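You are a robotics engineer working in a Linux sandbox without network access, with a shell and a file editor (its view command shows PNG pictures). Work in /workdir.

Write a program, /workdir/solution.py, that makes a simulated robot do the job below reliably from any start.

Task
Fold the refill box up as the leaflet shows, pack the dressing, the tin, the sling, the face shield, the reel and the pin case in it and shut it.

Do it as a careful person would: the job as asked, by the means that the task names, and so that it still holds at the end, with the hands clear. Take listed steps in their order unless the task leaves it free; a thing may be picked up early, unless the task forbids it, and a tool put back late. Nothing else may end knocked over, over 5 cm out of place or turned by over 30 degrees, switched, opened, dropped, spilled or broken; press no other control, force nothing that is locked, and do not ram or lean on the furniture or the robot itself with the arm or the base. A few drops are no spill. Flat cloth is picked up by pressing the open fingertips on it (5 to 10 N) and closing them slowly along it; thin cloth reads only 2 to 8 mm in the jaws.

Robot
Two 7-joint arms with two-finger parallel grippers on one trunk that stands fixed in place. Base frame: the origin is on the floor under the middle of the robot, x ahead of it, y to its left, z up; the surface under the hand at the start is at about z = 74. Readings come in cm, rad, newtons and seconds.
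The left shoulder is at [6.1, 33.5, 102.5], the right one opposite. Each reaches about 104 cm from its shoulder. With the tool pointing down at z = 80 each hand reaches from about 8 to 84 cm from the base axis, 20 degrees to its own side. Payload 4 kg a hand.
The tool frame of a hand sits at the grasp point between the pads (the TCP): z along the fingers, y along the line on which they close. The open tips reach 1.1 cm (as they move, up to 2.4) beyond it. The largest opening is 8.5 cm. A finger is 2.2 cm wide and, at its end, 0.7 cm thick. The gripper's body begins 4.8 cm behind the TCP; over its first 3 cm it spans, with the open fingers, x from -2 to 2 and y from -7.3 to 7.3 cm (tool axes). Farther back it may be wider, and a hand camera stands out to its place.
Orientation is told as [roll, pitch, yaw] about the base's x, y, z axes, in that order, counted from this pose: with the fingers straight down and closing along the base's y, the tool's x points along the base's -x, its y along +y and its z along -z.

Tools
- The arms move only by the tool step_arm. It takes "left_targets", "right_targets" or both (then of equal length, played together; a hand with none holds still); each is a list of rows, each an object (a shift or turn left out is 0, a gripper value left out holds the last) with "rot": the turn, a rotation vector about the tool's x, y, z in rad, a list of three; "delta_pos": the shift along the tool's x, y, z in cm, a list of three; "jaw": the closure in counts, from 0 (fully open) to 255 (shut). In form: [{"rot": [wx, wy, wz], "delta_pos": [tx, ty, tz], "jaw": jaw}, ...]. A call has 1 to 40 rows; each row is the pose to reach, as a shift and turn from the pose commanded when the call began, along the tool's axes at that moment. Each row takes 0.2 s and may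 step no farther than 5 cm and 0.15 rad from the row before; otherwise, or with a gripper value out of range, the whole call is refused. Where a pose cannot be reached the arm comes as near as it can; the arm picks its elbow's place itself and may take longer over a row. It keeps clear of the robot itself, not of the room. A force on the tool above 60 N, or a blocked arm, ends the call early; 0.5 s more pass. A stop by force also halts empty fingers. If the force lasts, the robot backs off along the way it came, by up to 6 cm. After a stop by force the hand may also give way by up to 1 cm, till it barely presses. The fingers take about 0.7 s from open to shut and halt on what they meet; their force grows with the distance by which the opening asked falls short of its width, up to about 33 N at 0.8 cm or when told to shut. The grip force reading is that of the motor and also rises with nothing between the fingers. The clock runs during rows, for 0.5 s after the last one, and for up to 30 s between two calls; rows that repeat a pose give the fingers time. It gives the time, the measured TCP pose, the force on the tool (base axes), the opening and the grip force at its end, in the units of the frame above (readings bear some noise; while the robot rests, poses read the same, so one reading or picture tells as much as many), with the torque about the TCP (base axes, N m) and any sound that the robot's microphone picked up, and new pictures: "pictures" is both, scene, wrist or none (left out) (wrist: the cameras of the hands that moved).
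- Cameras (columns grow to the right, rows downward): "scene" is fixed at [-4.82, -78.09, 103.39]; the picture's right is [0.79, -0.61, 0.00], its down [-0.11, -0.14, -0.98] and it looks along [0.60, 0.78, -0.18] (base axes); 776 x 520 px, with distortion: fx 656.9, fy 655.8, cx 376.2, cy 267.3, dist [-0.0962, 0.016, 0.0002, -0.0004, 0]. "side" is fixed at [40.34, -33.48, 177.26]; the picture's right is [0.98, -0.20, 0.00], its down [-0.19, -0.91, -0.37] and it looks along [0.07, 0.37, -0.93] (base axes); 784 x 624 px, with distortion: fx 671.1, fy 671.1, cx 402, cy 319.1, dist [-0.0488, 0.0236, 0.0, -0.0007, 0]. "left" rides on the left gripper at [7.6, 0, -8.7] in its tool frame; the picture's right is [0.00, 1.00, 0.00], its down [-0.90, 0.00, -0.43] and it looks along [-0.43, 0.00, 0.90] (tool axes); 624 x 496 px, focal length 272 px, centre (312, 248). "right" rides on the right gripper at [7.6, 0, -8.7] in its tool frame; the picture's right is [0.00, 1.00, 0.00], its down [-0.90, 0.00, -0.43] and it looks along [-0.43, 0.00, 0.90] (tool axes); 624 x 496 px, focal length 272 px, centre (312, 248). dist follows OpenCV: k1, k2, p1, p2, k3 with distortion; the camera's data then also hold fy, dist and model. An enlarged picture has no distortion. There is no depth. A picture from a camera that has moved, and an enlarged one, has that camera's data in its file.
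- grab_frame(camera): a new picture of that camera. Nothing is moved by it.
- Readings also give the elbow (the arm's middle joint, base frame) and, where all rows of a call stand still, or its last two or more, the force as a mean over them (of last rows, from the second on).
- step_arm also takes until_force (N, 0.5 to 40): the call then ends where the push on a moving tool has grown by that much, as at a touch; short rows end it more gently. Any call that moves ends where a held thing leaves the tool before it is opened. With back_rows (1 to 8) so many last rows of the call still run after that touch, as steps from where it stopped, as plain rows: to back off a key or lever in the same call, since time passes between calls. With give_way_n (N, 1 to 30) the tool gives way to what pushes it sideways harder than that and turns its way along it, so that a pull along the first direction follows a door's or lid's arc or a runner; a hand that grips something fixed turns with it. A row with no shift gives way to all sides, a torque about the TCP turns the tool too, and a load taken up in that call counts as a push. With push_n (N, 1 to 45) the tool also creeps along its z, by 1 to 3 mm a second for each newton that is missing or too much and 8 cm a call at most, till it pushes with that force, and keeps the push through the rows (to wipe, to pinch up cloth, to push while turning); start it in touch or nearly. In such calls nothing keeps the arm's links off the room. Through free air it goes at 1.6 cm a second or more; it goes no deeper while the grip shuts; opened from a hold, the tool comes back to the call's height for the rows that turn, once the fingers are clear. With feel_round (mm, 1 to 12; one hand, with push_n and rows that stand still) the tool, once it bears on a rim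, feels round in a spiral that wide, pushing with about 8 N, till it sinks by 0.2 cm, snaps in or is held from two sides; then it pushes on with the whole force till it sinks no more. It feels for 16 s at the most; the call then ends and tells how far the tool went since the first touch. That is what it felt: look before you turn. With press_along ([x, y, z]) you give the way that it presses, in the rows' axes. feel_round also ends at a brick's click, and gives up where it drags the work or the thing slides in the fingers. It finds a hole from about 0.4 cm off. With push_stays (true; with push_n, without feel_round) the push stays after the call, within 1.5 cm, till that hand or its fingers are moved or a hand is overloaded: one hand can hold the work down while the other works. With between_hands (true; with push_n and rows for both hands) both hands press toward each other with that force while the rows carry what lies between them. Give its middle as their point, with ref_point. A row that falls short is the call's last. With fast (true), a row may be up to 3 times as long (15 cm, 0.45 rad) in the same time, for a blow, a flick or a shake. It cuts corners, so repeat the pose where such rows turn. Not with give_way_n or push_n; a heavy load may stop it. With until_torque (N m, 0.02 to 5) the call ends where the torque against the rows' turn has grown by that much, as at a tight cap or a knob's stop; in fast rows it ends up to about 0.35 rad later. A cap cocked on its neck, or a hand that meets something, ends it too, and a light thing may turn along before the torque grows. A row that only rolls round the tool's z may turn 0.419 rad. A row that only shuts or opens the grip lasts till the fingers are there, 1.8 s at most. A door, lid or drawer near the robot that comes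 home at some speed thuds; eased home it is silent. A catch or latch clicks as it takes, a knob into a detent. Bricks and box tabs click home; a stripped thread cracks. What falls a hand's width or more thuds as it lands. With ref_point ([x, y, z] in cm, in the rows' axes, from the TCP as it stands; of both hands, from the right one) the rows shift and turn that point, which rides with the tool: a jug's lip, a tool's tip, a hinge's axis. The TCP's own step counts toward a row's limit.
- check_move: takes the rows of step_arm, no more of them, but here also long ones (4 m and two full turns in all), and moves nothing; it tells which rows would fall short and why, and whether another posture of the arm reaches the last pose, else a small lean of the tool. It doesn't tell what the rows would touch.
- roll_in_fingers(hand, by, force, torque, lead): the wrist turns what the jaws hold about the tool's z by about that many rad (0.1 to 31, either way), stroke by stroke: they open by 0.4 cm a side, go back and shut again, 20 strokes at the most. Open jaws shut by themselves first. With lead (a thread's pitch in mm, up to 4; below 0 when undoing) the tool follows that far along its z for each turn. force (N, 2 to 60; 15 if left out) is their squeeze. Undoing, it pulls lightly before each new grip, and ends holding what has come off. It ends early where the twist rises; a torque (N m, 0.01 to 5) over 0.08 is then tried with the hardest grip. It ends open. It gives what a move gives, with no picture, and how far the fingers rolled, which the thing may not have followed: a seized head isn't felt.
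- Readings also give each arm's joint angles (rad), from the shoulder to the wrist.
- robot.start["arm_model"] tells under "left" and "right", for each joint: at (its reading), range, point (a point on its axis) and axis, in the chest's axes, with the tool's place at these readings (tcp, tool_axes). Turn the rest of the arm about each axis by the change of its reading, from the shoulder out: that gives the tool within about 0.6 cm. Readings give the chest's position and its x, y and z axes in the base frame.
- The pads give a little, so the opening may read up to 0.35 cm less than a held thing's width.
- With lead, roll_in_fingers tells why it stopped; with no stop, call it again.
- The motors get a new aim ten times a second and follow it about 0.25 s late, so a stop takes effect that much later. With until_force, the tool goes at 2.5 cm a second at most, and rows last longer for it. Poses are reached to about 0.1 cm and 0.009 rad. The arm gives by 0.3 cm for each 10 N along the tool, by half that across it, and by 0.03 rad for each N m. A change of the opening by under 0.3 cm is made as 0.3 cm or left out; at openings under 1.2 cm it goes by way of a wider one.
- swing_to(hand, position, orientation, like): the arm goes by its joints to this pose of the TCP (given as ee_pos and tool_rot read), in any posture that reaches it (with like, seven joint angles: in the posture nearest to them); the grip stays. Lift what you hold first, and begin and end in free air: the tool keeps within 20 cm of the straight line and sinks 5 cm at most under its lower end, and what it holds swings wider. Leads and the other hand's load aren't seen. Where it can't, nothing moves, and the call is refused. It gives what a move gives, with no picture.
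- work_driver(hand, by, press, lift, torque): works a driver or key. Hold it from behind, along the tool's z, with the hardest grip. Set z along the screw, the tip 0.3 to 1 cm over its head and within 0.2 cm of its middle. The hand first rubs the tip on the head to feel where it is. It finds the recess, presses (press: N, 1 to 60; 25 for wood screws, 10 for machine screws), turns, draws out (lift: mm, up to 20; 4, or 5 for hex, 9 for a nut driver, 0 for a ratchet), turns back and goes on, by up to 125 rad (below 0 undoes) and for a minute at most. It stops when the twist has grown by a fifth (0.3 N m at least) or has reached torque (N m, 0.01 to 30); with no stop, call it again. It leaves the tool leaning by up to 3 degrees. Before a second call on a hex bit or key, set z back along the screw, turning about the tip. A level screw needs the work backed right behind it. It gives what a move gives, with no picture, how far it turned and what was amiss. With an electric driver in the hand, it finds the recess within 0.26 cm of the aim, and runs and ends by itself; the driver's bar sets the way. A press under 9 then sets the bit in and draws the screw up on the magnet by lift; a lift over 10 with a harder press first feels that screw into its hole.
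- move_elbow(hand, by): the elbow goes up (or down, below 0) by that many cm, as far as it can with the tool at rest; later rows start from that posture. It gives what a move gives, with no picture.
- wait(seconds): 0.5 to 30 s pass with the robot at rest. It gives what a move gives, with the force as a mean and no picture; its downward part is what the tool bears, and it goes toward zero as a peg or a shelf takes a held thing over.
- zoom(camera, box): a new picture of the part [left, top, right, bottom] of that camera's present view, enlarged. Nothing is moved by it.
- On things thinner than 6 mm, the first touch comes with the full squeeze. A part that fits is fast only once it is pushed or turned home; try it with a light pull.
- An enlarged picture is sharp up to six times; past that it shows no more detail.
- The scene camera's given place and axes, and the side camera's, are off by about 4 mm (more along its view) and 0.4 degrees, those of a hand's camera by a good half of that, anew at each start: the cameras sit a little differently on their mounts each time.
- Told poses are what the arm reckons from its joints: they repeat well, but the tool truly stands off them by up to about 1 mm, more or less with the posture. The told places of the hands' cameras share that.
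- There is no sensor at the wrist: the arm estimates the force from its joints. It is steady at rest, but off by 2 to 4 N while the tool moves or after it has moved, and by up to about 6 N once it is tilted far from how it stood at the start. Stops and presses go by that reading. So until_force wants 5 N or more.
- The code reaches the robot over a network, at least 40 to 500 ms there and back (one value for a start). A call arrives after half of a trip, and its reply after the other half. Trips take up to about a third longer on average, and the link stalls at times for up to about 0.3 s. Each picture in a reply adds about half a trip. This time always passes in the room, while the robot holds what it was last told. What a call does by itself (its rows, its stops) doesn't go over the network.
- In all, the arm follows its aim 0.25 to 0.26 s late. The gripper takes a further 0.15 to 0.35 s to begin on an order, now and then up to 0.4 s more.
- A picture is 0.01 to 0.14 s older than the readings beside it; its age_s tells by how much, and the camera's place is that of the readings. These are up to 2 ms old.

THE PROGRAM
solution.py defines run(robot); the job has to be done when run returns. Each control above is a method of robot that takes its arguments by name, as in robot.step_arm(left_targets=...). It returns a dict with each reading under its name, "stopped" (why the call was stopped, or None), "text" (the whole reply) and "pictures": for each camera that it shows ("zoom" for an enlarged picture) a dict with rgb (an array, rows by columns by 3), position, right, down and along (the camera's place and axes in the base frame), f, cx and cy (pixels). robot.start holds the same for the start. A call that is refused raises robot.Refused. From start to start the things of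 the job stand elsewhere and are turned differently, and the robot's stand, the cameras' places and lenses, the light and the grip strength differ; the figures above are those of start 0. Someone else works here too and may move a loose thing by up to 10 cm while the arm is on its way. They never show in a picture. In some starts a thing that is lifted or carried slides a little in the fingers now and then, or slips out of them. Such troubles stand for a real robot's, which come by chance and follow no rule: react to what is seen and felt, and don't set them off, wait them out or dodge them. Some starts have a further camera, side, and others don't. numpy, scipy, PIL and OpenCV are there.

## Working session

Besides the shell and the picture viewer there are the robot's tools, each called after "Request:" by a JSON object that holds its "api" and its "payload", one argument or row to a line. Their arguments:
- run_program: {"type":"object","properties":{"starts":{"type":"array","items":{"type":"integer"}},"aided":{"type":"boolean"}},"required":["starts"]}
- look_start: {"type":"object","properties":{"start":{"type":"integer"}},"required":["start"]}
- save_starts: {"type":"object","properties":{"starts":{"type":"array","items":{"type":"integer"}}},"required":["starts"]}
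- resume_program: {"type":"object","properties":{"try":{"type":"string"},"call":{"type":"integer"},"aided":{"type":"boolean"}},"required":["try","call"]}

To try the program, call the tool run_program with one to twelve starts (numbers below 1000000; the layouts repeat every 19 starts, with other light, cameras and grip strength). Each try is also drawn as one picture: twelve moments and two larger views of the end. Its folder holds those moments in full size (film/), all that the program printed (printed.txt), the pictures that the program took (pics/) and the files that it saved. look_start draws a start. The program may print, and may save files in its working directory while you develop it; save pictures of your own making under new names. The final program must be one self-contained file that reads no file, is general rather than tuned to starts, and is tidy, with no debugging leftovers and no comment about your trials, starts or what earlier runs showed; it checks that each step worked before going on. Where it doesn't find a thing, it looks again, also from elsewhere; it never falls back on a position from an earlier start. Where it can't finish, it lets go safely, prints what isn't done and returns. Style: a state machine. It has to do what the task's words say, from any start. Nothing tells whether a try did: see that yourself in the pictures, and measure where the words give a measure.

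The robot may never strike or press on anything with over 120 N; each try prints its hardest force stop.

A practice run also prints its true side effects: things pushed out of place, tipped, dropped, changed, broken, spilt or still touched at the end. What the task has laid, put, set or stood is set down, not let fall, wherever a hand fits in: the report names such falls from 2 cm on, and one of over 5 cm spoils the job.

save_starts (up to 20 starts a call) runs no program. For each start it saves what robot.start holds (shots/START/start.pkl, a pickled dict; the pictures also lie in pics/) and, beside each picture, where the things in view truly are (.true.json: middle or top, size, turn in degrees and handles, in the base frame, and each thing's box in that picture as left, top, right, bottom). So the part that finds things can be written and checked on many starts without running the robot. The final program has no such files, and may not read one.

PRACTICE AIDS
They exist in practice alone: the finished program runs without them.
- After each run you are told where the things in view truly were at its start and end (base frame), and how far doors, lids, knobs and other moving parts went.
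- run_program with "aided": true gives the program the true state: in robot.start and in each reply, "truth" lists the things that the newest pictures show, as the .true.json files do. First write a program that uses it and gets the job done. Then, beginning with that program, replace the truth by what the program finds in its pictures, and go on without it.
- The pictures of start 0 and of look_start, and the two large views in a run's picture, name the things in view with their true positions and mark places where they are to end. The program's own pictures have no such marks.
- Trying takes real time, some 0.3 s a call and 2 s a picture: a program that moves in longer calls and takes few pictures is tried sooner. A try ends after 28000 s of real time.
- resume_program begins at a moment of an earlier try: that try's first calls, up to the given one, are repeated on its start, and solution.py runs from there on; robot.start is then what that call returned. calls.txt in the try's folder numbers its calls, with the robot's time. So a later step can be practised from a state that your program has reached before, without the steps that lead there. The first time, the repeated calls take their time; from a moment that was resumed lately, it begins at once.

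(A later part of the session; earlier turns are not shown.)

View /workdir/tmp/sides_a.png

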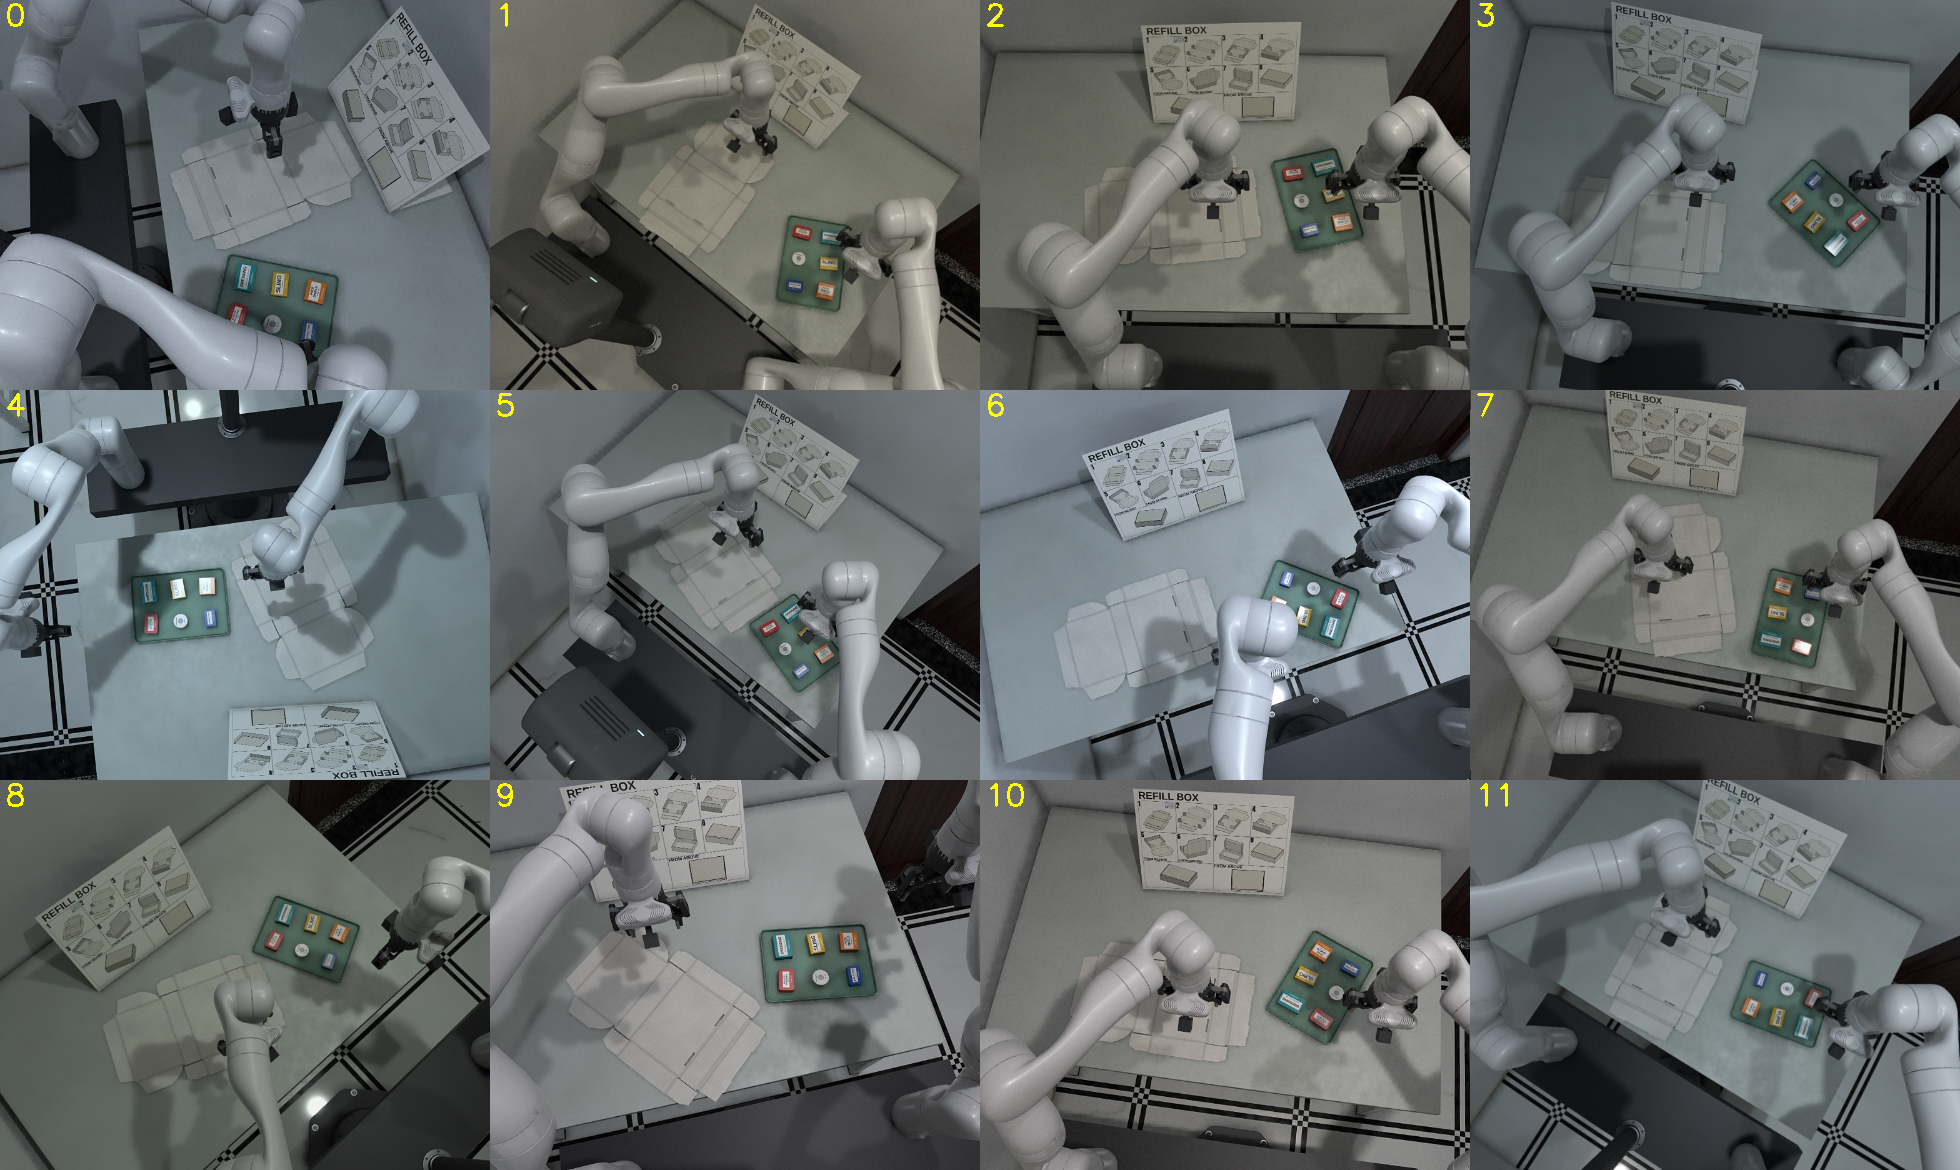

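```bash
cd /workdir; ls -R runs/002_start0 | head -60; cat runs/002_start0/calls.txt
```

```text
runs/002_start0:
calls.txt
film
film.png
pics
printed.txt
solution.py

runs/002_start0/film:
00_0s.png
01_0s.png
02_0s.png
03_0s.png
04_0s.png
05_0s.png
06_1s.png
07_1s.png
08_1s.png
09_1s.png
10_1s.png
11_1s.png

runs/002_start0/pics:
000_left.json
000_left.png
000_right.json
000_right.png
000_scene.json
000_scene.png
000_side.json
000_side.png
001_zoom.json
001_zoom.png
002_zoom.json
002_zoom.png
003_zoom.json
003_zoom.png
004_zoom.json
004_zoom.png
005_zoom.json
005_zoom.png
006_zoom.json
006_zoom.png
007_zoom.json
007_zoom.png
1 0.1 s zoom
2 0.3 s zoom
3 0.5 s zoom
4 0.6 s zoom
5 0.8 s zoom
6 1.0 s zoom
7 1.2 s zoom
```

View /workdir/tmp/sides_b.png

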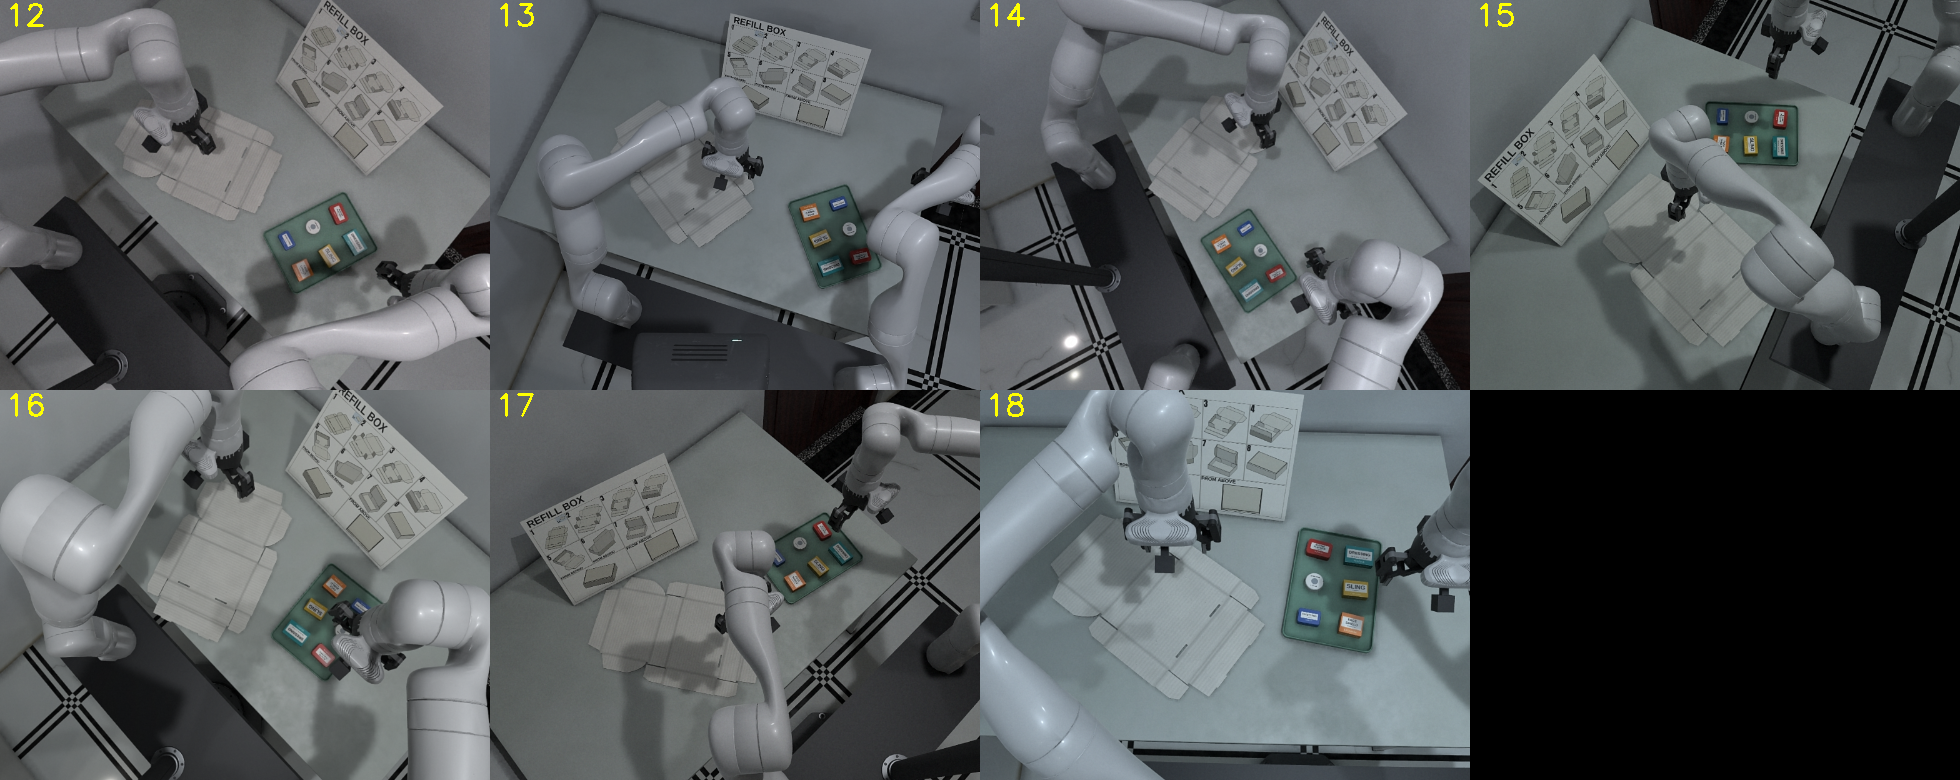

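View /workdir/runs/002_start0/pics/001_zoom.png

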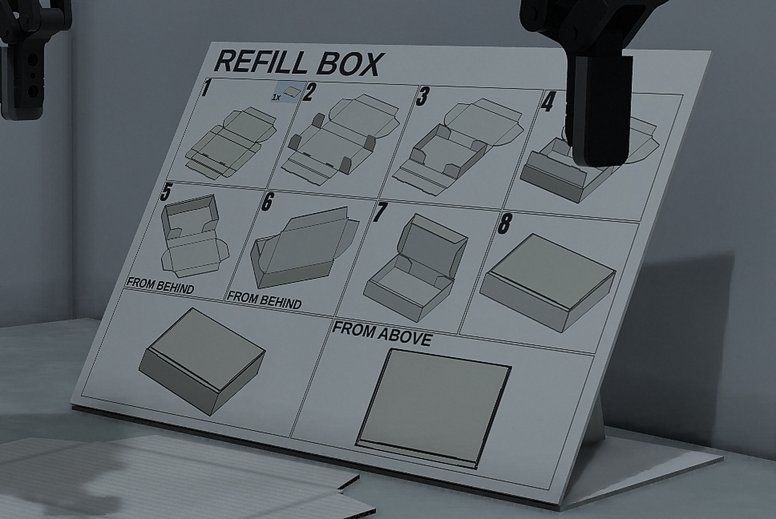

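View /workdir/runs/002_start0/pics/007_zoom.png

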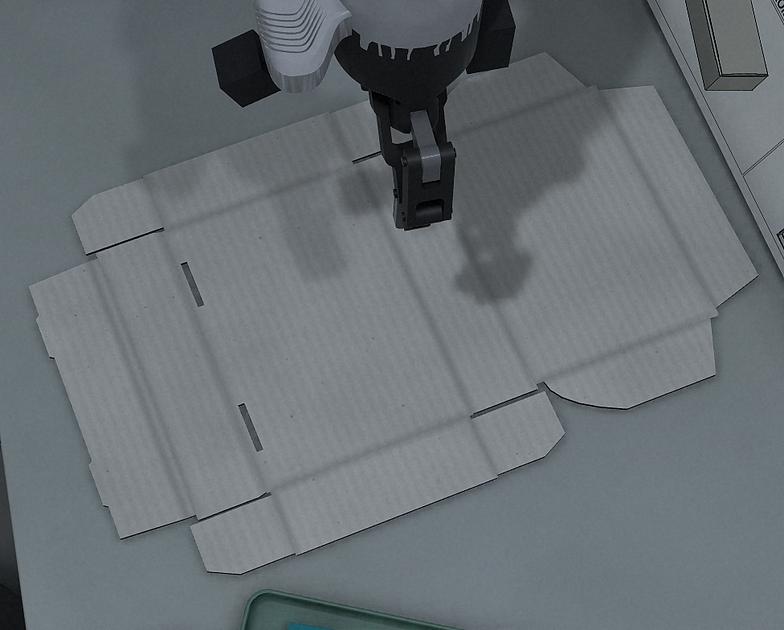

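```bash
cd /workdir; python3 -c "
import json,glob,numpy as np
seen={}
for i in range(19):
  for c in ['side','scene','left','right']:
    t=json.load(open(f'shots/{i}/pics/000_{c}.true.json'))
    for th in t['things']:
        seen.setdefault(th['name'],[]).append((i,c,th))
for k,v in seen.items():
    print(k,len(v),sorted(set(i for i,_,_ in v)))
    i,c,th=v[0]
    print('   ',i,c,th)
"
python3 - <<'E'
import pickle,numpy as np
for i in range(19):
    s=pickle.load(open(f'/workdir/shots/{i}/start.pkl','rb'))
    print(i,s['left_joint angles'],s['right_joint angles'],[ (c,s['pictures'][c]['rgb'].shape[:2],s['pictures'][c]['f']) for c in s['pictures']])
E
```

```text
refill box 76 [0, 1, 2, 3, 4, 5, 6, 7, 8, 9, 10, 11, 12, 13, 14, 15, 16, 17, 18]
    0 side {'name': 'refill box', 'centre': [48.3, 12.1, 74.1], 'size': [21.3, 15.3, 0.3], 'yaw': -80.0, 'tilt': 0, 'foot_top_z': [74.0, 74.3], 'box': [328, 225, 459, 366]}
dressing 76 [0, 1, 2, 3, 4, 5, 6, 7, 8, 9, 10, 11, 12, 13, 14, 15, 16, 17, 18]
    0 side {'name': 'dressing', 'centre': [43.2, -13.2, 75.3], 'size': [6.6, 4.4, 1.8], 'yaw': 68.0, 'tilt': 0, 'foot_top_z': [74.4, 76.2], 'box': [374, 420, 410, 469]}
refill box inside 76 [0, 1, 2, 3, 4, 5, 6, 7, 8, 9, 10, 11, 12, 13, 14, 15, 16, 17, 18]
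    0 side {'name': 'refill box inside', 'top': [48.4, 12.1, 74.3], 'size': [18.6, 11.6], 'yaw': -80.0}
tin 76 [0, 1, 2, 3, 4, 5, 6, 7, 8, 9, 10, 11, 12, 13, 14, 15, 16, 17, 18]
    0 side {'name': 'tin', 'centre': [39.4, -21.8, 75.3], 'size': [5.8, 4.0, 1.8], 'yaw': 61.0, 'tilt': 0, 'foot_top_z': [74.4, 76.2], 'box': [362, 483, 396, 520]}
sling 76 [0, 1, 2, 3, 4, 5, 6, 7, 8, 9, 10, 11, 12, 13, 14, 15, 16, 17, 18]
    0 side {'name': 'sling', 'centre': [51.1, -16.7, 75.4], 'size': [5.6, 3.8, 2.0], 'yaw': 71.0, 'tilt': 0, 'foot_top_z': [74.4, 76.4], 'box': [433, 435, 463, 477]}
face shield 76 [0, 1, 2, 3, 4, 5, 6, 7, 8, 9, 10, 11, 12, 13, 14, 15, 16, 17, 18]
    0 side {'name': 'face shield', 'centre': [58.9, -20.1, 75.3], 'size': [5.0, 4.6, 1.9], 'yaw': 63.0, 'tilt': 0, 'foot_top_z': [74.4, 76.3], 'box': [485, 446, 523, 488]}
reel 76 [0, 1, 2, 3, 4, 5, 6, 7, 8, 9, 10, 11, 12, 13, 14, 15, 16, 17, 18]
    0 side {'name': 'reel', 'centre': [47.3, -25.3, 75.2], 'size': [4.2, 4.2, 1.7], 'yaw': 64.0, 'tilt': 0, 'foot_top_z': [74.4, 76.1], 'box': [421, 504, 451, 534]}
pin case 76 [0, 1, 2, 3, 4, 5, 6, 7, 8, 9, 10, 11, 12, 13, 14, 15, 16, 17, 18]
    0 side {'name': 'pin case', 'centre': [55.1, -28.7, 75.2], 'size': [5.0, 3.4, 1.7], 'yaw': 67.0, 'tilt': 0, 'foot_top_z': [74.4, 76.1], 'box': [479, 512, 508, 549]}
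refill box back wall 60 [0, 1, 2, 4, 5, 7, 8, 9, 10, 11, 12, 14, 15, 16, 18]
    0 side {'name': 'refill box back wall', 'centre': [58.2, 13.8, 74.1], 'moves': 'turns', 'axis': [0.18, -0.98, 0.0], 'pivot': [55.8, 13.4, 74.1], 'now': -0.0, 'shut_open': [90.0, 0.0], 'box': [410, 222, 487, 332]}
refill box right side 52 [0, 1, 3, 4, 5, 7, 9, 11, 13, 14, 15, 17, 18]
    0 side {'name': 'refill box right side', 'centre': [50.6, -0.9, 74.1], 'moves': 'turns', 'axis': [-0.98, -0.18, 0.0], 'pivot': [50.1, 1.6, 74.1], 'now': 0.0, 'shut_open': [90.0, 0.0], 'box': [374, 333, 470, 392]}
refill box right back ear 40 [0, 1, 3, 4, 5, 9, 11, 14, 15, 16]
    0 side {'name': 'refill box right back ear', 'centre': [60.5, 0.9, 74.1], 'handles': [[62.5, 1.7, 74.1]], 'moves': 'turns', 'axis': [0.18, -0.98, 0.0], 'pivot': [57.8, 0.4, 74.1], 'now': 0.0, 'shut_open': [90.0, 0.0], 'box': [459, 322, 498, 357]}
refill box front wall 56 [0, 2, 3, 4, 5, 6, 7, 8, 10, 12, 13, 14, 17, 18]
    0 side {'name': 'refill box front wall', 'centre': [38.3, 10.3, 74.1], 'moves': 'turns', 'axis': [-0.18, 0.98, 0.0], 'pivot': [40.7, 10.7, 74.1], 'now': -0.0, 'shut_open': [90.0, 0.0], 'box': [300, 255, 372, 377]}
refill box lid 28 [0, 1, 9, 11, 14, 15, 16]
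    0 side {'name': 'refill box lid', 'centre': [67.7, 15.5, 74.1], 'moves': 'turns', 'axis': [0.18, -0.98, 0.0], 'pivot': [60.6, 14.3, 74.1], 'now': 0.0, 'shut_open': [90.0, 0.0], 'box': [448, 193, 563, 319]}
refill box left side 44 [0, 2, 4, 6, 7, 8, 10, 12, 13, 17, 18]
    0 side {'name': 'refill box left side', 'centre': [46.0, 25.0, 74.1], 'moves': 'turns', 'axis': [0.98, 0.18, 0.0], 'pivot': [46.4, 22.5, 74.1], 'now': 0.0, 'shut_open': [90.0, 0.0], 'box': [320, 204, 409, 254]}
refill box left back ear 40 [0, 2, 7, 8, 9, 10, 11, 12, 15, 16]
    0 side {'name': 'refill box left back ear', 'centre': [55.9, 26.7, 74.1], 'handles': [[58.1, 26.1, 74.1]], 'moves': 'turns', 'axis': [0.18, -0.98, 0.0], 'pivot': [53.1, 26.3, 74.1], 'now': 0.0, 'shut_open': [90.0, 0.0], 'box': [399, 199, 434, 225]}
refill box wall top 52 [0, 2, 3, 4, 5, 6, 7, 8, 10, 12, 13, 17, 18]
    0 side {'name': 'refill box wall top', 'centre': [35.5, 9.8, 74.1], 'moves': 'turns', 'axis': [-0.18, 0.98, 0.0], 'pivot': [35.9, 9.8, 74.1], 'now': -0.0, 'shut_open': [90.0, 0.0], 'box': [297, 266, 343, 376]}
refill box right lid wing 24 [1, 9, 11, 14, 15, 16]
    1 side {'name': 'refill box right lid wing', 'centre': [58.9, 7.0, 74.1], 'handles': [[60.1, 5.7, 74.1]], 'moves': 'turns', 'axis': [-1.0, -0.06, 0.0], 'pivot': [58.5, 8.9, 74.1], 'now': 0.0, 'shut_open': [90.0, 0.0], 'box': [409, 247, 455, 294]}
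refill box lid flap 24 [1, 9, 11, 14, 15, 16]
    1 side {'name': 'refill box lid flap', 'centre': [67.0, 19.6, 74.1], 'handles': [[68.2, 19.7, 74.1]], 'moves': 'turns', 'axis': [0.06, -1.0, 0.0], 'pivot': [64.9, 19.5, 74.1], 'now': 0.0, 'shut_open': [90.0, 0.0], 'box': [371, 187, 443, 238]}
refill tray 56 [1, 2, 3, 5, 6, 7, 10, 11, 12, 13, 15, 16, 17, 18]
    1 side {'name': 'refill tray', 'centre': [44.0, -25.0, 74.6], 'size': [20.0, 28.0, 1.3], 'yaw': -62.0, 'tilt': 0, 'foot_top_z': [74.0, 75.3], 'box': [456, 344, 572, 499]}
refill box left lid wing 12 [1, 8, 16]
    1 side {'name': 'refill box left lid wing', 'centre': [57.4, 31.1, 74.1], 'handles': [[58.4, 32.6, 74.1]], 'moves': 'turns', 'axis': [1.0, 0.06, 0.0], 'pivot': [57.2, 29.2, 74.1], 'now': 0.0, 'shut_open': [90.0, 0.0], 'box': [326, 193, 366, 241]}
refill box left front ear 36 [2, 3, 6, 7, 8, 10, 12, 13, 17]
    2 side {'name': 'refill box left front ear', 'centre': [37.2, 10.3, 74.1], 'handles': [[38.4, 8.2, 74.1]], 'moves': 'turns', 'axis': [-0.99, -0.11, 0.0], 'pivot': [36.8, 13.2, 74.1], 'now': -0.0, 'shut_open': [90.0, 0.0], 'box': [389, 385, 425, 414]}
refill box inner wall 44 [2, 3, 4, 5, 6, 8, 10, 12, 13, 17, 18]
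    2 side {'name': 'refill box inner wall', 'centre': [50.8, 6.4, 74.1], 'handles': [[51.0, 4.7, 74.1]], 'moves': 'turns', 'axis': [-0.99, -0.11, 0.0], 'pivot': [50.5, 8.8, 74.1], 'now': -0.0, 'shut_open': [90.0, 0.0], 'box': [411, 271, 450, 383]}
refill box right front ear 32 [3, 4, 5, 9, 13, 14, 17, 18]
    3 side {'name': 'refill box right front ear', 'centre': [50.0, 14.5, 74.1], 'handles': [[49.6, 12.2, 74.1]], 'moves': 'turns', 'axis': [-1.0, -0.01, 0.0], 'pivot': [50.1, 17.4, 74.1], 'now': -0.0, 'shut_open': [90.0, 0.0], 'box': [354, 306, 387, 320]}
0 [0.131, 0.606, -0.534, 1.3, 0.304, 1.316, 2.478] [0.49, 0.456, 0.915, 1.623, -0.377, 1.25, -2.644] [('scene', (520, 776), 656.9), ('right', (496, 624), 271.6), ('left', (496, 624), 271.6), ('side', (624, 784), 671.1)]
1 [0.244, 0.625, -0.463, 1.161, 0.267, 1.412, 2.471] [2.114, -0.693, 1.351, 1.635, 0.677, 1.66, 2.388] [('scene', (520, 776), 656.9), ('right', (496, 624), 271.6), ('left', (496, 624), 271.6), ('side', (624, 784), 714.3)]
2 [-0.028, 0.337, -0.668, 1.515, 0.211, 1.365, 2.485] [-0.124, 0.325, -0.771, 1.477, 0.225, 1.431, 2.489] [('scene', (520, 776), 656.9), ('right', (496, 624), 271.6), ('left', (496, 624), 271.6), ('side', (624, 784), 805.0)]
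3 [0.127, 0.34, -0.529, 1.379, 0.171, 1.466, 2.492] [-0.707, 0.607, -1.426, 1.52, 0.602, 1.531, 2.426] [('scene', (520, 776), 656.9), ('right', (496, 624), 271.6), ('left', (496, 624), 271.6), ('side', (624, 784), 805.0)]
4 [0.401, 0.504, -0.347, 1.428, 0.176, 1.239, 2.375] [-0.037, 0.585, 0.627, 1.367, -0.342, 1.3, -2.466] [('scene', (520, 776), 656.9), ('right', (496, 624), 271.6), ('left', (496, 624), 271.6), ('side', (624, 784), 805.0)]
5 [-0.143, 0.485, -0.726, 1.342, 0.319, 1.431, 2.573] [-0.005, 0.358, -0.696, 1.429, 0.23, 1.438, 2.45] [('scene', (520, 776), 653.0), ('right', (496, 624), 271.6), ('left', (496, 624), 271.6), ('side', (624, 784), 667.5)]
6 [-0.124, 0.23, -0.628, 1.529, 0.136, 1.428, 2.63] [0.019, 0.593, -0.7, 1.265, 0.374, 1.41, 2.45] [('scene', (520, 776), 623.2), ('right', (496, 624), 271.6), ('left', (496, 624), 271.6), ('side', (624, 784), 605.6)]
7 [-0.182, 0.469, -0.651, 1.539, 0.295, 1.232, 2.625] [-0.243, 0.518, -0.864, 1.403, 0.393, 1.398, 2.519] [('scene', (520, 776), 656.9), ('right', (496, 624), 271.6), ('left', (496, 624), 271.6), ('side', (624, 784), 745.3)]
8 [-0.152, 0.555, -0.766, 1.459, 0.391, 1.285, 2.492] [-0.279, 0.281, -0.86, 1.543, 0.215, 1.414, 2.545] [('scene', (520, 776), 656.9), ('right', (496, 624), 271.6), ('left', (496, 624), 271.6), ('side', (624, 784), 805.0)]
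9 [-0.01, 0.581, -0.665, 1.368, 0.356, 1.312, 2.477] [0.613, 0.398, 1.107, 1.618, -0.363, 1.353, -2.599] [('scene', (520, 776), 656.9), ('right', (496, 624), 271.6), ('left', (496, 624), 271.6), ('side', (624, 784), 695.8)]
10 [0.122, 0.356, -0.531, 1.463, 0.182, 1.372, 2.48] [-0.614, 0.667, -1.381, 1.555, 0.66, 1.464, 2.344] [('scene', (520, 776), 656.9), ('right', (496, 624), 271.6), ('left', (496, 624), 271.6), ('side', (624, 784), 805.0)]
11 [0.105, 0.602, -0.56, 1.316, 0.318, 1.311, 2.475] [-0.567, 0.6, -1.023, 1.578, 0.529, 1.264, 2.601] [('scene', (520, 776), 656.9), ('right', (496, 624), 271.6), ('left', (496, 624), 271.6), ('side', (624, 784), 510.3)]
12 [-0.211, 0.501, -0.817, 1.375, 0.363, 1.415, 2.543] [0.435, 0.665, 0.925, 1.335, -0.525, 1.393, -2.667] [('scene', (520, 776), 656.9), ('right', (496, 624), 271.6), ('left', (496, 624), 271.6), ('side', (624, 784), 577.1)]
13 [-0.028, 0.386, -0.759, 1.429, 0.264, 1.429, 2.41] [0.415, 0.623, 0.913, 1.361, -0.489, 1.389, -2.653] [('scene', (520, 776), 656.9), ('right', (496, 624), 271.6), ('left', (496, 624), 271.6), ('side', (624, 784), 805.0)]
14 [0.082, 0.593, -0.6, 1.285, 0.33, 1.36, 2.47] [-0.777, 0.555, -1.442, 1.487, 0.55, 1.574, 2.501] [('scene', (520, 776), 656.9), ('right', (496, 624), 271.6), ('left', (496, 624), 271.6), ('side', (624, 784), 511.3)]
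15 [-0.351, 0.487, -0.834, 1.6, 0.377, 1.222, 2.587] [-0.094, 0.354, -0.763, 1.524, 0.248, 1.36, 2.454] [('scene', (520, 776), 656.9), ('right', (496, 624), 271.6), ('left', (496, 624), 271.6), ('side', (624, 784), 789.7)]
16 [0.494, 0.457, 0.843, 1.487, -0.346, 1.349, -2.77] [0.38, 0.405, -0.293, 1.344, 0.115, 1.408, 2.471] [('scene', (520, 776), 656.9), ('right', (496, 624), 271.6), ('left', (496, 624), 271.6), ('side', (624, 784), 568.7)]
17 [0.326, 0.415, -0.38, 1.342, 0.152, 1.414, 2.442] [-0.733, 0.604, -1.445, 1.522, 0.599, 1.538, 2.435] [('scene', (520, 776), 656.9), ('right', (496, 624), 271.6), ('left', (496, 624), 271.6), ('side', (624, 784), 805.0)]
18 [2.313, -0.819, 1.4, 1.484, 0.819, 1.754, 2.347] [0.293, 0.44, -0.433, 1.407, 0.185, 1.337, 2.409] [('scene', (520, 776), 656.9), ('right', (496, 624), 271.6), ('left', (496, 624), 271.6), ('side', (624, 784), 772.1)]
```

```bash
cd /workdir; cat > solution.py <<'E'
import cv2, numpy as np
def run(robot):
    for n,(cam,box) in enumerate([('side',[260,50,390,155]),('side',[385,50,515,155]),('side',[320,55,460,200])]):
        r=robot.zoom(camera=cam,box=box)
    print(r['text'])
    print(robot.start['truth'] if 'truth' in robot.start else None)
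    print([k for k in dir(robot)])
E
```

```text
(no output)
```

Request:
{"api": "run_program", "payload": {
  "starts": [10]
}}

```text
start 10: the program ran to its end; ended at 2 s after 3 calls; force stops 0; side effects: none; picture: runs/003_start10/film.png
truly, at the start (base frame, cm): refill box middle [51.7, 18.5, 74.1], turned -1.0 degrees; dressing middle [55.0, -10.3, 75.3], turned 68.0 degrees; refill box inside top [51.7, 18.7, 74.3], turned -1.0 degrees; tin middle [51.2, -18.8, 75.3], turned 61.0 degrees; sling middle [62.9, -13.7, 75.4], turned 71.0 degrees; face shield middle [70.8, -17.2, 75.3], turned 63.0 degrees; reel middle [59.1, -22.3, 75.2], turned 64.0 degrees; pin case middle [66.9, -25.8, 75.2], turned 67.0 degrees; refill box left front ear middle [38.5, 8.4, 74.1], turned to -0.0 degrees (shut 90.0, open 0.0); refill tray middle [61.0, -18.0, 74.6], turned 66.0 degrees; refill box front wall middle [51.6, 8.4, 74.1], turned to -0.0 degrees (shut 90.0, open 0.0); refill box left side middle [38.6, 18.7, 74.1], turned to 0.0 degrees (shut 90.0, open 0.0); refill box wall top middle [51.6, 5.6, 74.1], turned to -0.0 degrees (shut 90.0, open 0.0); refill box inner wall middle [51.5, 2.9, 74.1], turned to -0.0 degrees (shut 90.0, open 0.0); refill box left back ear middle [38.8, 28.7, 74.1], turned to 0.0 degrees (shut 90.0, open 0.0); refill box back wall middle [51.9, 28.6, 74.1], turned to -0.0 degrees (shut 90.0, open 0.0)
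truly, at the end (base frame, cm): refill box middle [51.7, 18.5, 74.1], turned -1.0 degrees; dressing middle [55.0, -10.3, 75.3], turned 68.0 degrees; refill box inside top [51.7, 18.7, 74.3], turned -1.0 degrees; tin middle [51.2, -18.8, 75.3], turned 61.0 degrees; sling middle [62.9, -13.7, 75.4], turned 71.0 degrees; face shield middle [70.8, -17.2, 75.3], turned 63.0 degrees; reel middle [59.1, -22.3, 75.2], turned 64.0 degrees; pin case middle [66.9, -25.8, 75.2], turned 67.0 degrees; refill box left front ear middle [38.5, 8.4, 74.1], turned to -0.0 degrees (shut 90.0, open 0.0); refill tray middle [61.0, -18.0, 74.6], turned 66.0 degrees; refill box front wall middle [51.6, 8.4, 74.1], turned to -0.0 degrees (shut 90.0, open 0.0); refill box left side middle [38.6, 18.7, 74.1], turned to 0.0 degrees (shut 90.0, open 0.0); refill box wall top middle [51.6, 5.6, 74.1], turned to -0.0 degrees (shut 90.0, open 0.0); refill box inner wall middle [51.5, 2.9, 74.1], turned to -0.0 degrees (shut 90.0, open 0.0); refill box left back ear middle [38.8, 28.7, 74.1], turned to 0.0 degrees (shut 90.0, open 0.0); refill box back wall middle [51.9, 28.6, 74.1], turned to -0.0 degrees (shut 90.0, open 0.0)
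truly, parts that move: refill box left front ear turns from 90 (shut) to 0 (open) degrees: -0 at the start, -0 to -0 on the way, -0 at the end; refill box front wall turns from 90 (shut) to 0 (open) degrees: -0 at the start, -0 to -0 on the way, -0 at the end; refill box left side turns from 90 (shut) to 0 (open) degrees: 0 at the start, 0 to 0 on the way, 0 at the end; refill box wall top turns from 90 (shut) to 0 (open) degrees: -0 at the start, -0 to -0 on the way, -0 at the end; refill box inner wall turns from 90 (shut) to 0 (open) degrees: -0 at the start, -0 to -0 on the way, -0 at the end; refill box left back ear turns from 90 (shut) to 0 (open) degrees: 0 at the start, 0 to 0 on the way, 0 at the end; refill box back wall turns from 90 (shut) to 0 (open) degrees: -0 at the start, -0 to -0 on the way, -0 at the end
4.30 times; it has an f, cx and cy of its own
None
['Refused', '__class__', '__copy__', '__deepcopy__', '__delattr__', '__dict__', '__dir__', '__doc__', '__eq__', '__firstlineno__', '__format__', '__ge__', '__getattr__', '__getattribute__', '__getstate__', '__gt__', '__hash__', '__init__', '__init_subclass__', '__le__', '__lt__', '__module__', '__ne__', '__new__', '__reduce__', '__reduce_ex__', '__repr__', '__setattr__', '__sizeof__', '__static_attributes__', '__str__', '__subclasshook__', '__weakref__', '_answer', '_n', 'start']
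```

View /workdir/runs/003_start10/pics/001_zoom.png

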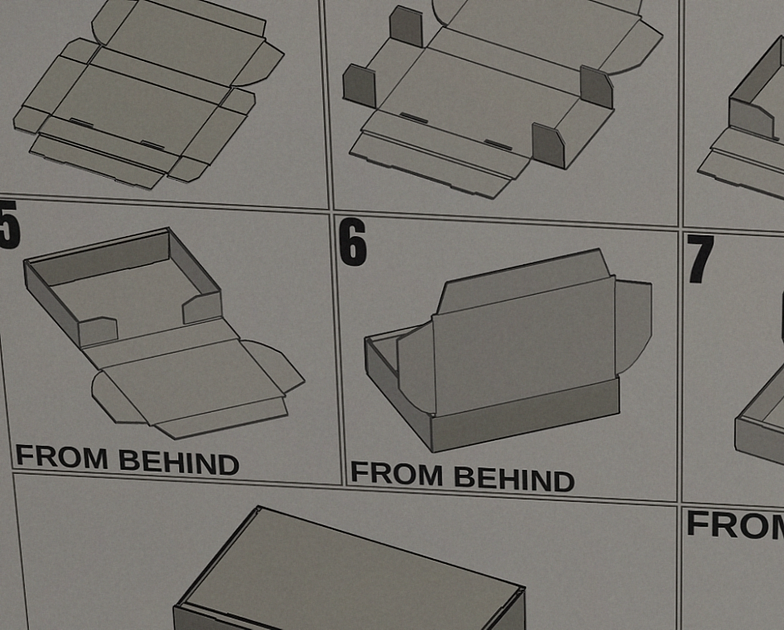

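View /workdir/runs/003_start10/pics/002_zoom.png

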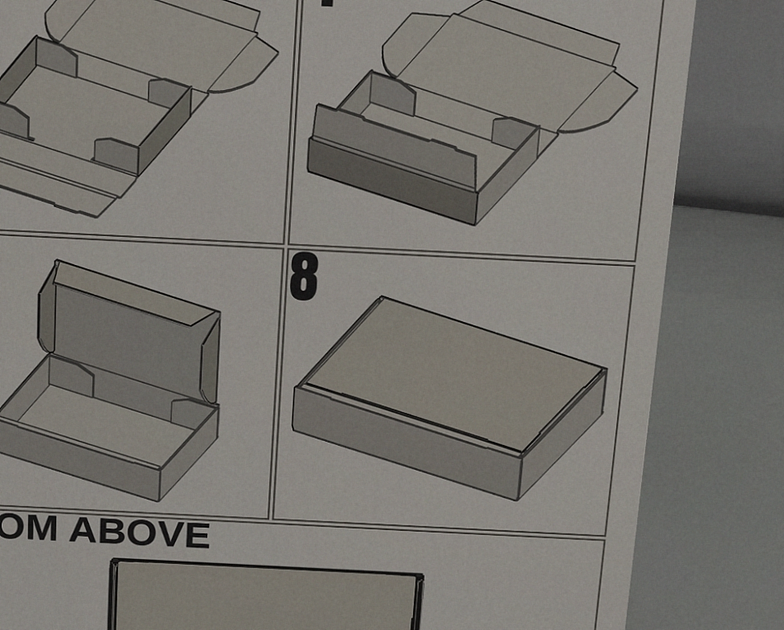

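```bash
cd /workdir; python3 -c "import mujoco" ; python3 -c "
import json,glob,numpy as np
acc={}
for i in range(19):
    t=json.load(open(f'shots/{i}/pics/000_side.true.json'))['things']
    b=[x for x in t if x['name']=='refill box'][0]
    c=np.array(b['centre'][:2]); a=np.radians(b['yaw'])
    R=np.array([[np.cos(a),-np.sin(a)],[np.sin(a),np.cos(a)]])
    for th in t:
        if 'pivot' in th:
            f=lambda p:R.T@(np.array(p[:2])-c)
            acc.setdefault(th['name'],[]).append(np.r_[f(th['pivot']),f(th['centre']),f(th['handles'][0]) if 'handles' in th else [0,0],R.T@np.array(th['axis'][:2])])
for k,v in acc.items(): print(k,len(v),np.round(np.mean(v,0),2))
"
mkdir -p dev; cat > dev/base.py <<'E'
import numpy as np, cv2, pickle
from scipy.spatial.transform import Rotation as Rot
np.set_printoptions(precision=2, suppress=True, linewidth=200)
R0 = np.diag([-1.0, 1.0, -1.0])
UP = np.array([0, 0, 1.0])
def V(*a): return np.array(a, float)
def unit(v): return np.asarray(v, float) / np.linalg.norm(v)
def rv(v): return Rot.from_rotvec(np.asarray(v, float)).as_matrix()
def logr(R): return Rot.from_matrix(R).as_rotvec()
def rz(deg): return rv([0, 0, np.radians(deg)])
def rx(deg): return rv([np.radians(deg), 0, 0])
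def ry(deg): return rv([0, np.radians(deg), 0])
def from_rpy(r): return Rot.from_euler('xyz', r).as_matrix() @ R0
def to_rpy(R): return Rot.from_matrix(R @ R0).as_euler('xyz')
def frame(z, y):
    z = unit(z); y = np.asarray(y, float); y = unit(y - z * (y @ z))
    return np.column_stack([np.cross(y, z), y, z])

class Rig:
    def __init__(s, robot):
        s.r = robot; s.last = robot.start; s.n = 0
        s.p = {}; s.R = {}; s.jaw = {}
        s.truth = robot.start.get('truth')
        for h in ('left', 'right'): s.sync(h); s.jaw[h] = None
    def pos(s, h): return np.array(s.last[h + '_ee_pos'])
    def rot(s, h): return from_rpy(s.last[h + '_tool_rot'])
    def force(s, h): return np.array(s.last[h + '_wrist_force'])
    def sync(s, h): s.p[h] = s.pos(h); s.R[h] = s.rot(h)
    def call(s, name, **kw):
        r = getattr(s.r, name)(**kw); s.n += 1
        if 'left_ee_pos' in r or 'right_ee_pos' in r: s.last = {**s.last, **r}
        if r.get('truth'): s.truth = r['truth']
        return r
    def path(s, h, wps, step, turn):
        out = []; p, R = s.p[h], s.R[h]
        for w in wps:
            q, Q = np.asarray(w[0], float), (R if w[1] is None else w[1]); j = w[2] if len(w) > 2 else None
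            d = logr(R.T @ Q)
            n = max(1, int(np.ceil(max(np.linalg.norm(q - p) / step, np.linalg.norm(d) / turn) - 1e-6)))
            for i in range(1, n + 1): out.append((p + (q - p) * i / n, R @ rv(d * i / n), j))
            p, R = q, Q
        return out
    def rows(s, h, poses):
        rows = []
        for q, Q, j in poses:
            row = {'delta_pos': (s.R[h].T @ (q - s.p[h])).round(4).tolist(), 'rot': logr(s.R[h].T @ Q).round(5).tolist()}
            if j is not None: row['jaw'] = int(j)
            rows.append(row)
        return rows
    def move(s, left=None, right=None, step=4.0, turn=0.14, pictures='none', **kw):
        P = {h: s.path(h, w, step, turn) for h, w in (('left', left), ('right', right)) if w}
        n = max(len(v) for v in P.values())
        for h in P: P[h] += [P[h][-1]] * (n - len(P[h]))
        for i in range(0, n, 40):
            a = {h + '_targets': s.rows(h, P[h][i:i + 40]) for h in P}
            r = s.call('step_arm', pictures=pictures if i + 40 >= n else 'none', **a, **kw)
            for h in P:
                s.p[h], s.R[h] = P[h][i:i + 40][-1][:2]
                if r['stopped'] or 'push_n' in kw or 'give_way_n' in kw: s.p[h] = s.pos(h)
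            if r['stopped']: break
        return r
    def go(s, h, p, R=None, jaw=None, **kw): return s.move(**{h: [(p, R, jaw)]}, **kw)
    def show(s, tag=''):
        L = s.last
        print(f"[{s.n}] {tag} t={L['time']:.1f}", *(f"| {h[0]} {s.pos(h)} e={s.pos(h)-s.p[h]} F={s.force(h)} w={L[h+'_grip_width']}" for h in ('left', 'right')), L.get('stopped') or '')
    def things(s):
        t = s.truth
        if isinstance(t, dict): t = t['things']
        return {x['name'].replace('refill box ', ''): x for x in t}
    def box(s):
        b = s.things()['refill box']; return np.array(b['centre']), b['yaw']
    def angles(s):
        T = s.things()
        print('   ', {k: v['now'] for k, v in T.items() if 'now' in v}, [T['refill box'][k] for k in ('centre', 'yaw', 'tilt')] if 'refill box' in T else '')
E
cat > dev/mk.sh <<'E'
#!/bin/bash
cd /workdir; cat dev/base.py "$@" > solution.py; python3 -c "import ast;ast.parse(open('/workdir/solution.py').read())"
E
chmod +x dev/mk.sh
cat > dev/e1.py <<'E'
def run(robot):
    g = Rig(robot)
    print(type(g.truth), str(g.truth)[:300])
    c, yaw = g.box(); B = rz(yaw)
    # camera straight down over the blank
    R = ry(25.5) @ R0
    for (y, z) in ((3, 30), ):
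        cam = c + B @ V(0, y, z)
        r = g.go('left', cam - R @ V(7.6, 0, -8.7), R, pictures='wrist'); g.show(); g.angles()
        print(r['text'])
        for b in ([110, 0, 320, 167], [300, 0, 510, 167], [110, 140, 320, 307], [300, 140, 510, 307], [110, 280, 320, 447], [300, 280, 510, 447]):
            r = g.call('zoom', camera='left', box=b)
    g.go('right', V(30, -40, 90), rz(-37.6) @ R0); g.show()
    g.call('grab_frame', camera='scene')
    g.call('zoom', camera='scene', box=[300, 0, 776, 400])
    g.go('right', V(30, -40, 90), rz(52.4) @ R0, 255); g.show()
    g.call('zoom', camera='scene', box=[300, 0, 776, 400])
    print(g.last['text'])
E
dev/mk.sh dev/e1.py
```

```text
refill box back wall 15 [ 0.    7.66  0.   10.11  0.    0.    1.    0.  ]
refill box right side 13 [ 1.066e+01 -0.000e+00  1.313e+01 -1.000e-02  0.000e+00  0.000e+00
  0.000e+00 -1.000e+00]
refill box right back ear 10 [13.18  7.33 13.1  10.09 12.69 12.19  1.    0.  ]
refill box front wall 14 [ 1.000e-02 -7.670e+00  2.000e-02 -1.012e+01  0.000e+00  0.000e+00
 -1.000e+00 -0.000e+00]
refill box lid 7 [2.000e-02 1.256e+01 1.000e-02 1.971e+01 0.000e+00 0.000e+00 1.000e+00
 0.000e+00]
refill box left side 11 [-1.062e+01 -1.000e-02 -1.311e+01 -0.000e+00  0.000e+00  0.000e+00
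 -0.000e+00  1.000e+00]
refill box left back ear 10 [-13.18   7.31 -13.09  10.05 -12.1   12.15   1.     0.  ]
refill box wall top 13 [  0.03 -12.56   0.02 -12.91   0.     0.    -1.    -0.  ]
refill box right lid wing 6 [10.22 19.76 12.12 20.03 13.53 21.16  0.   -1.  ]
refill box lid flap 6 [2.000e-02 2.685e+01 2.000e-02 2.889e+01 3.000e-02 3.014e+01 1.000e+00
 0.000e+00]
refill box left lid wing 3 [-10.1   19.76 -11.98  20.11 -13.41  21.19   0.     1.  ]
refill box left front ear 9 [-13.16  -7.33 -13.07 -10.26 -12.1  -12.52  -1.    -0.  ]
refill box inner wall 11 [  0.02 -13.22   0.02 -15.64   0.03 -17.27  -1.    -0.  ]
refill box right front ear 8 [ 13.21  -7.32  13.12 -10.24  12.7  -12.52  -1.    -0.  ]
```

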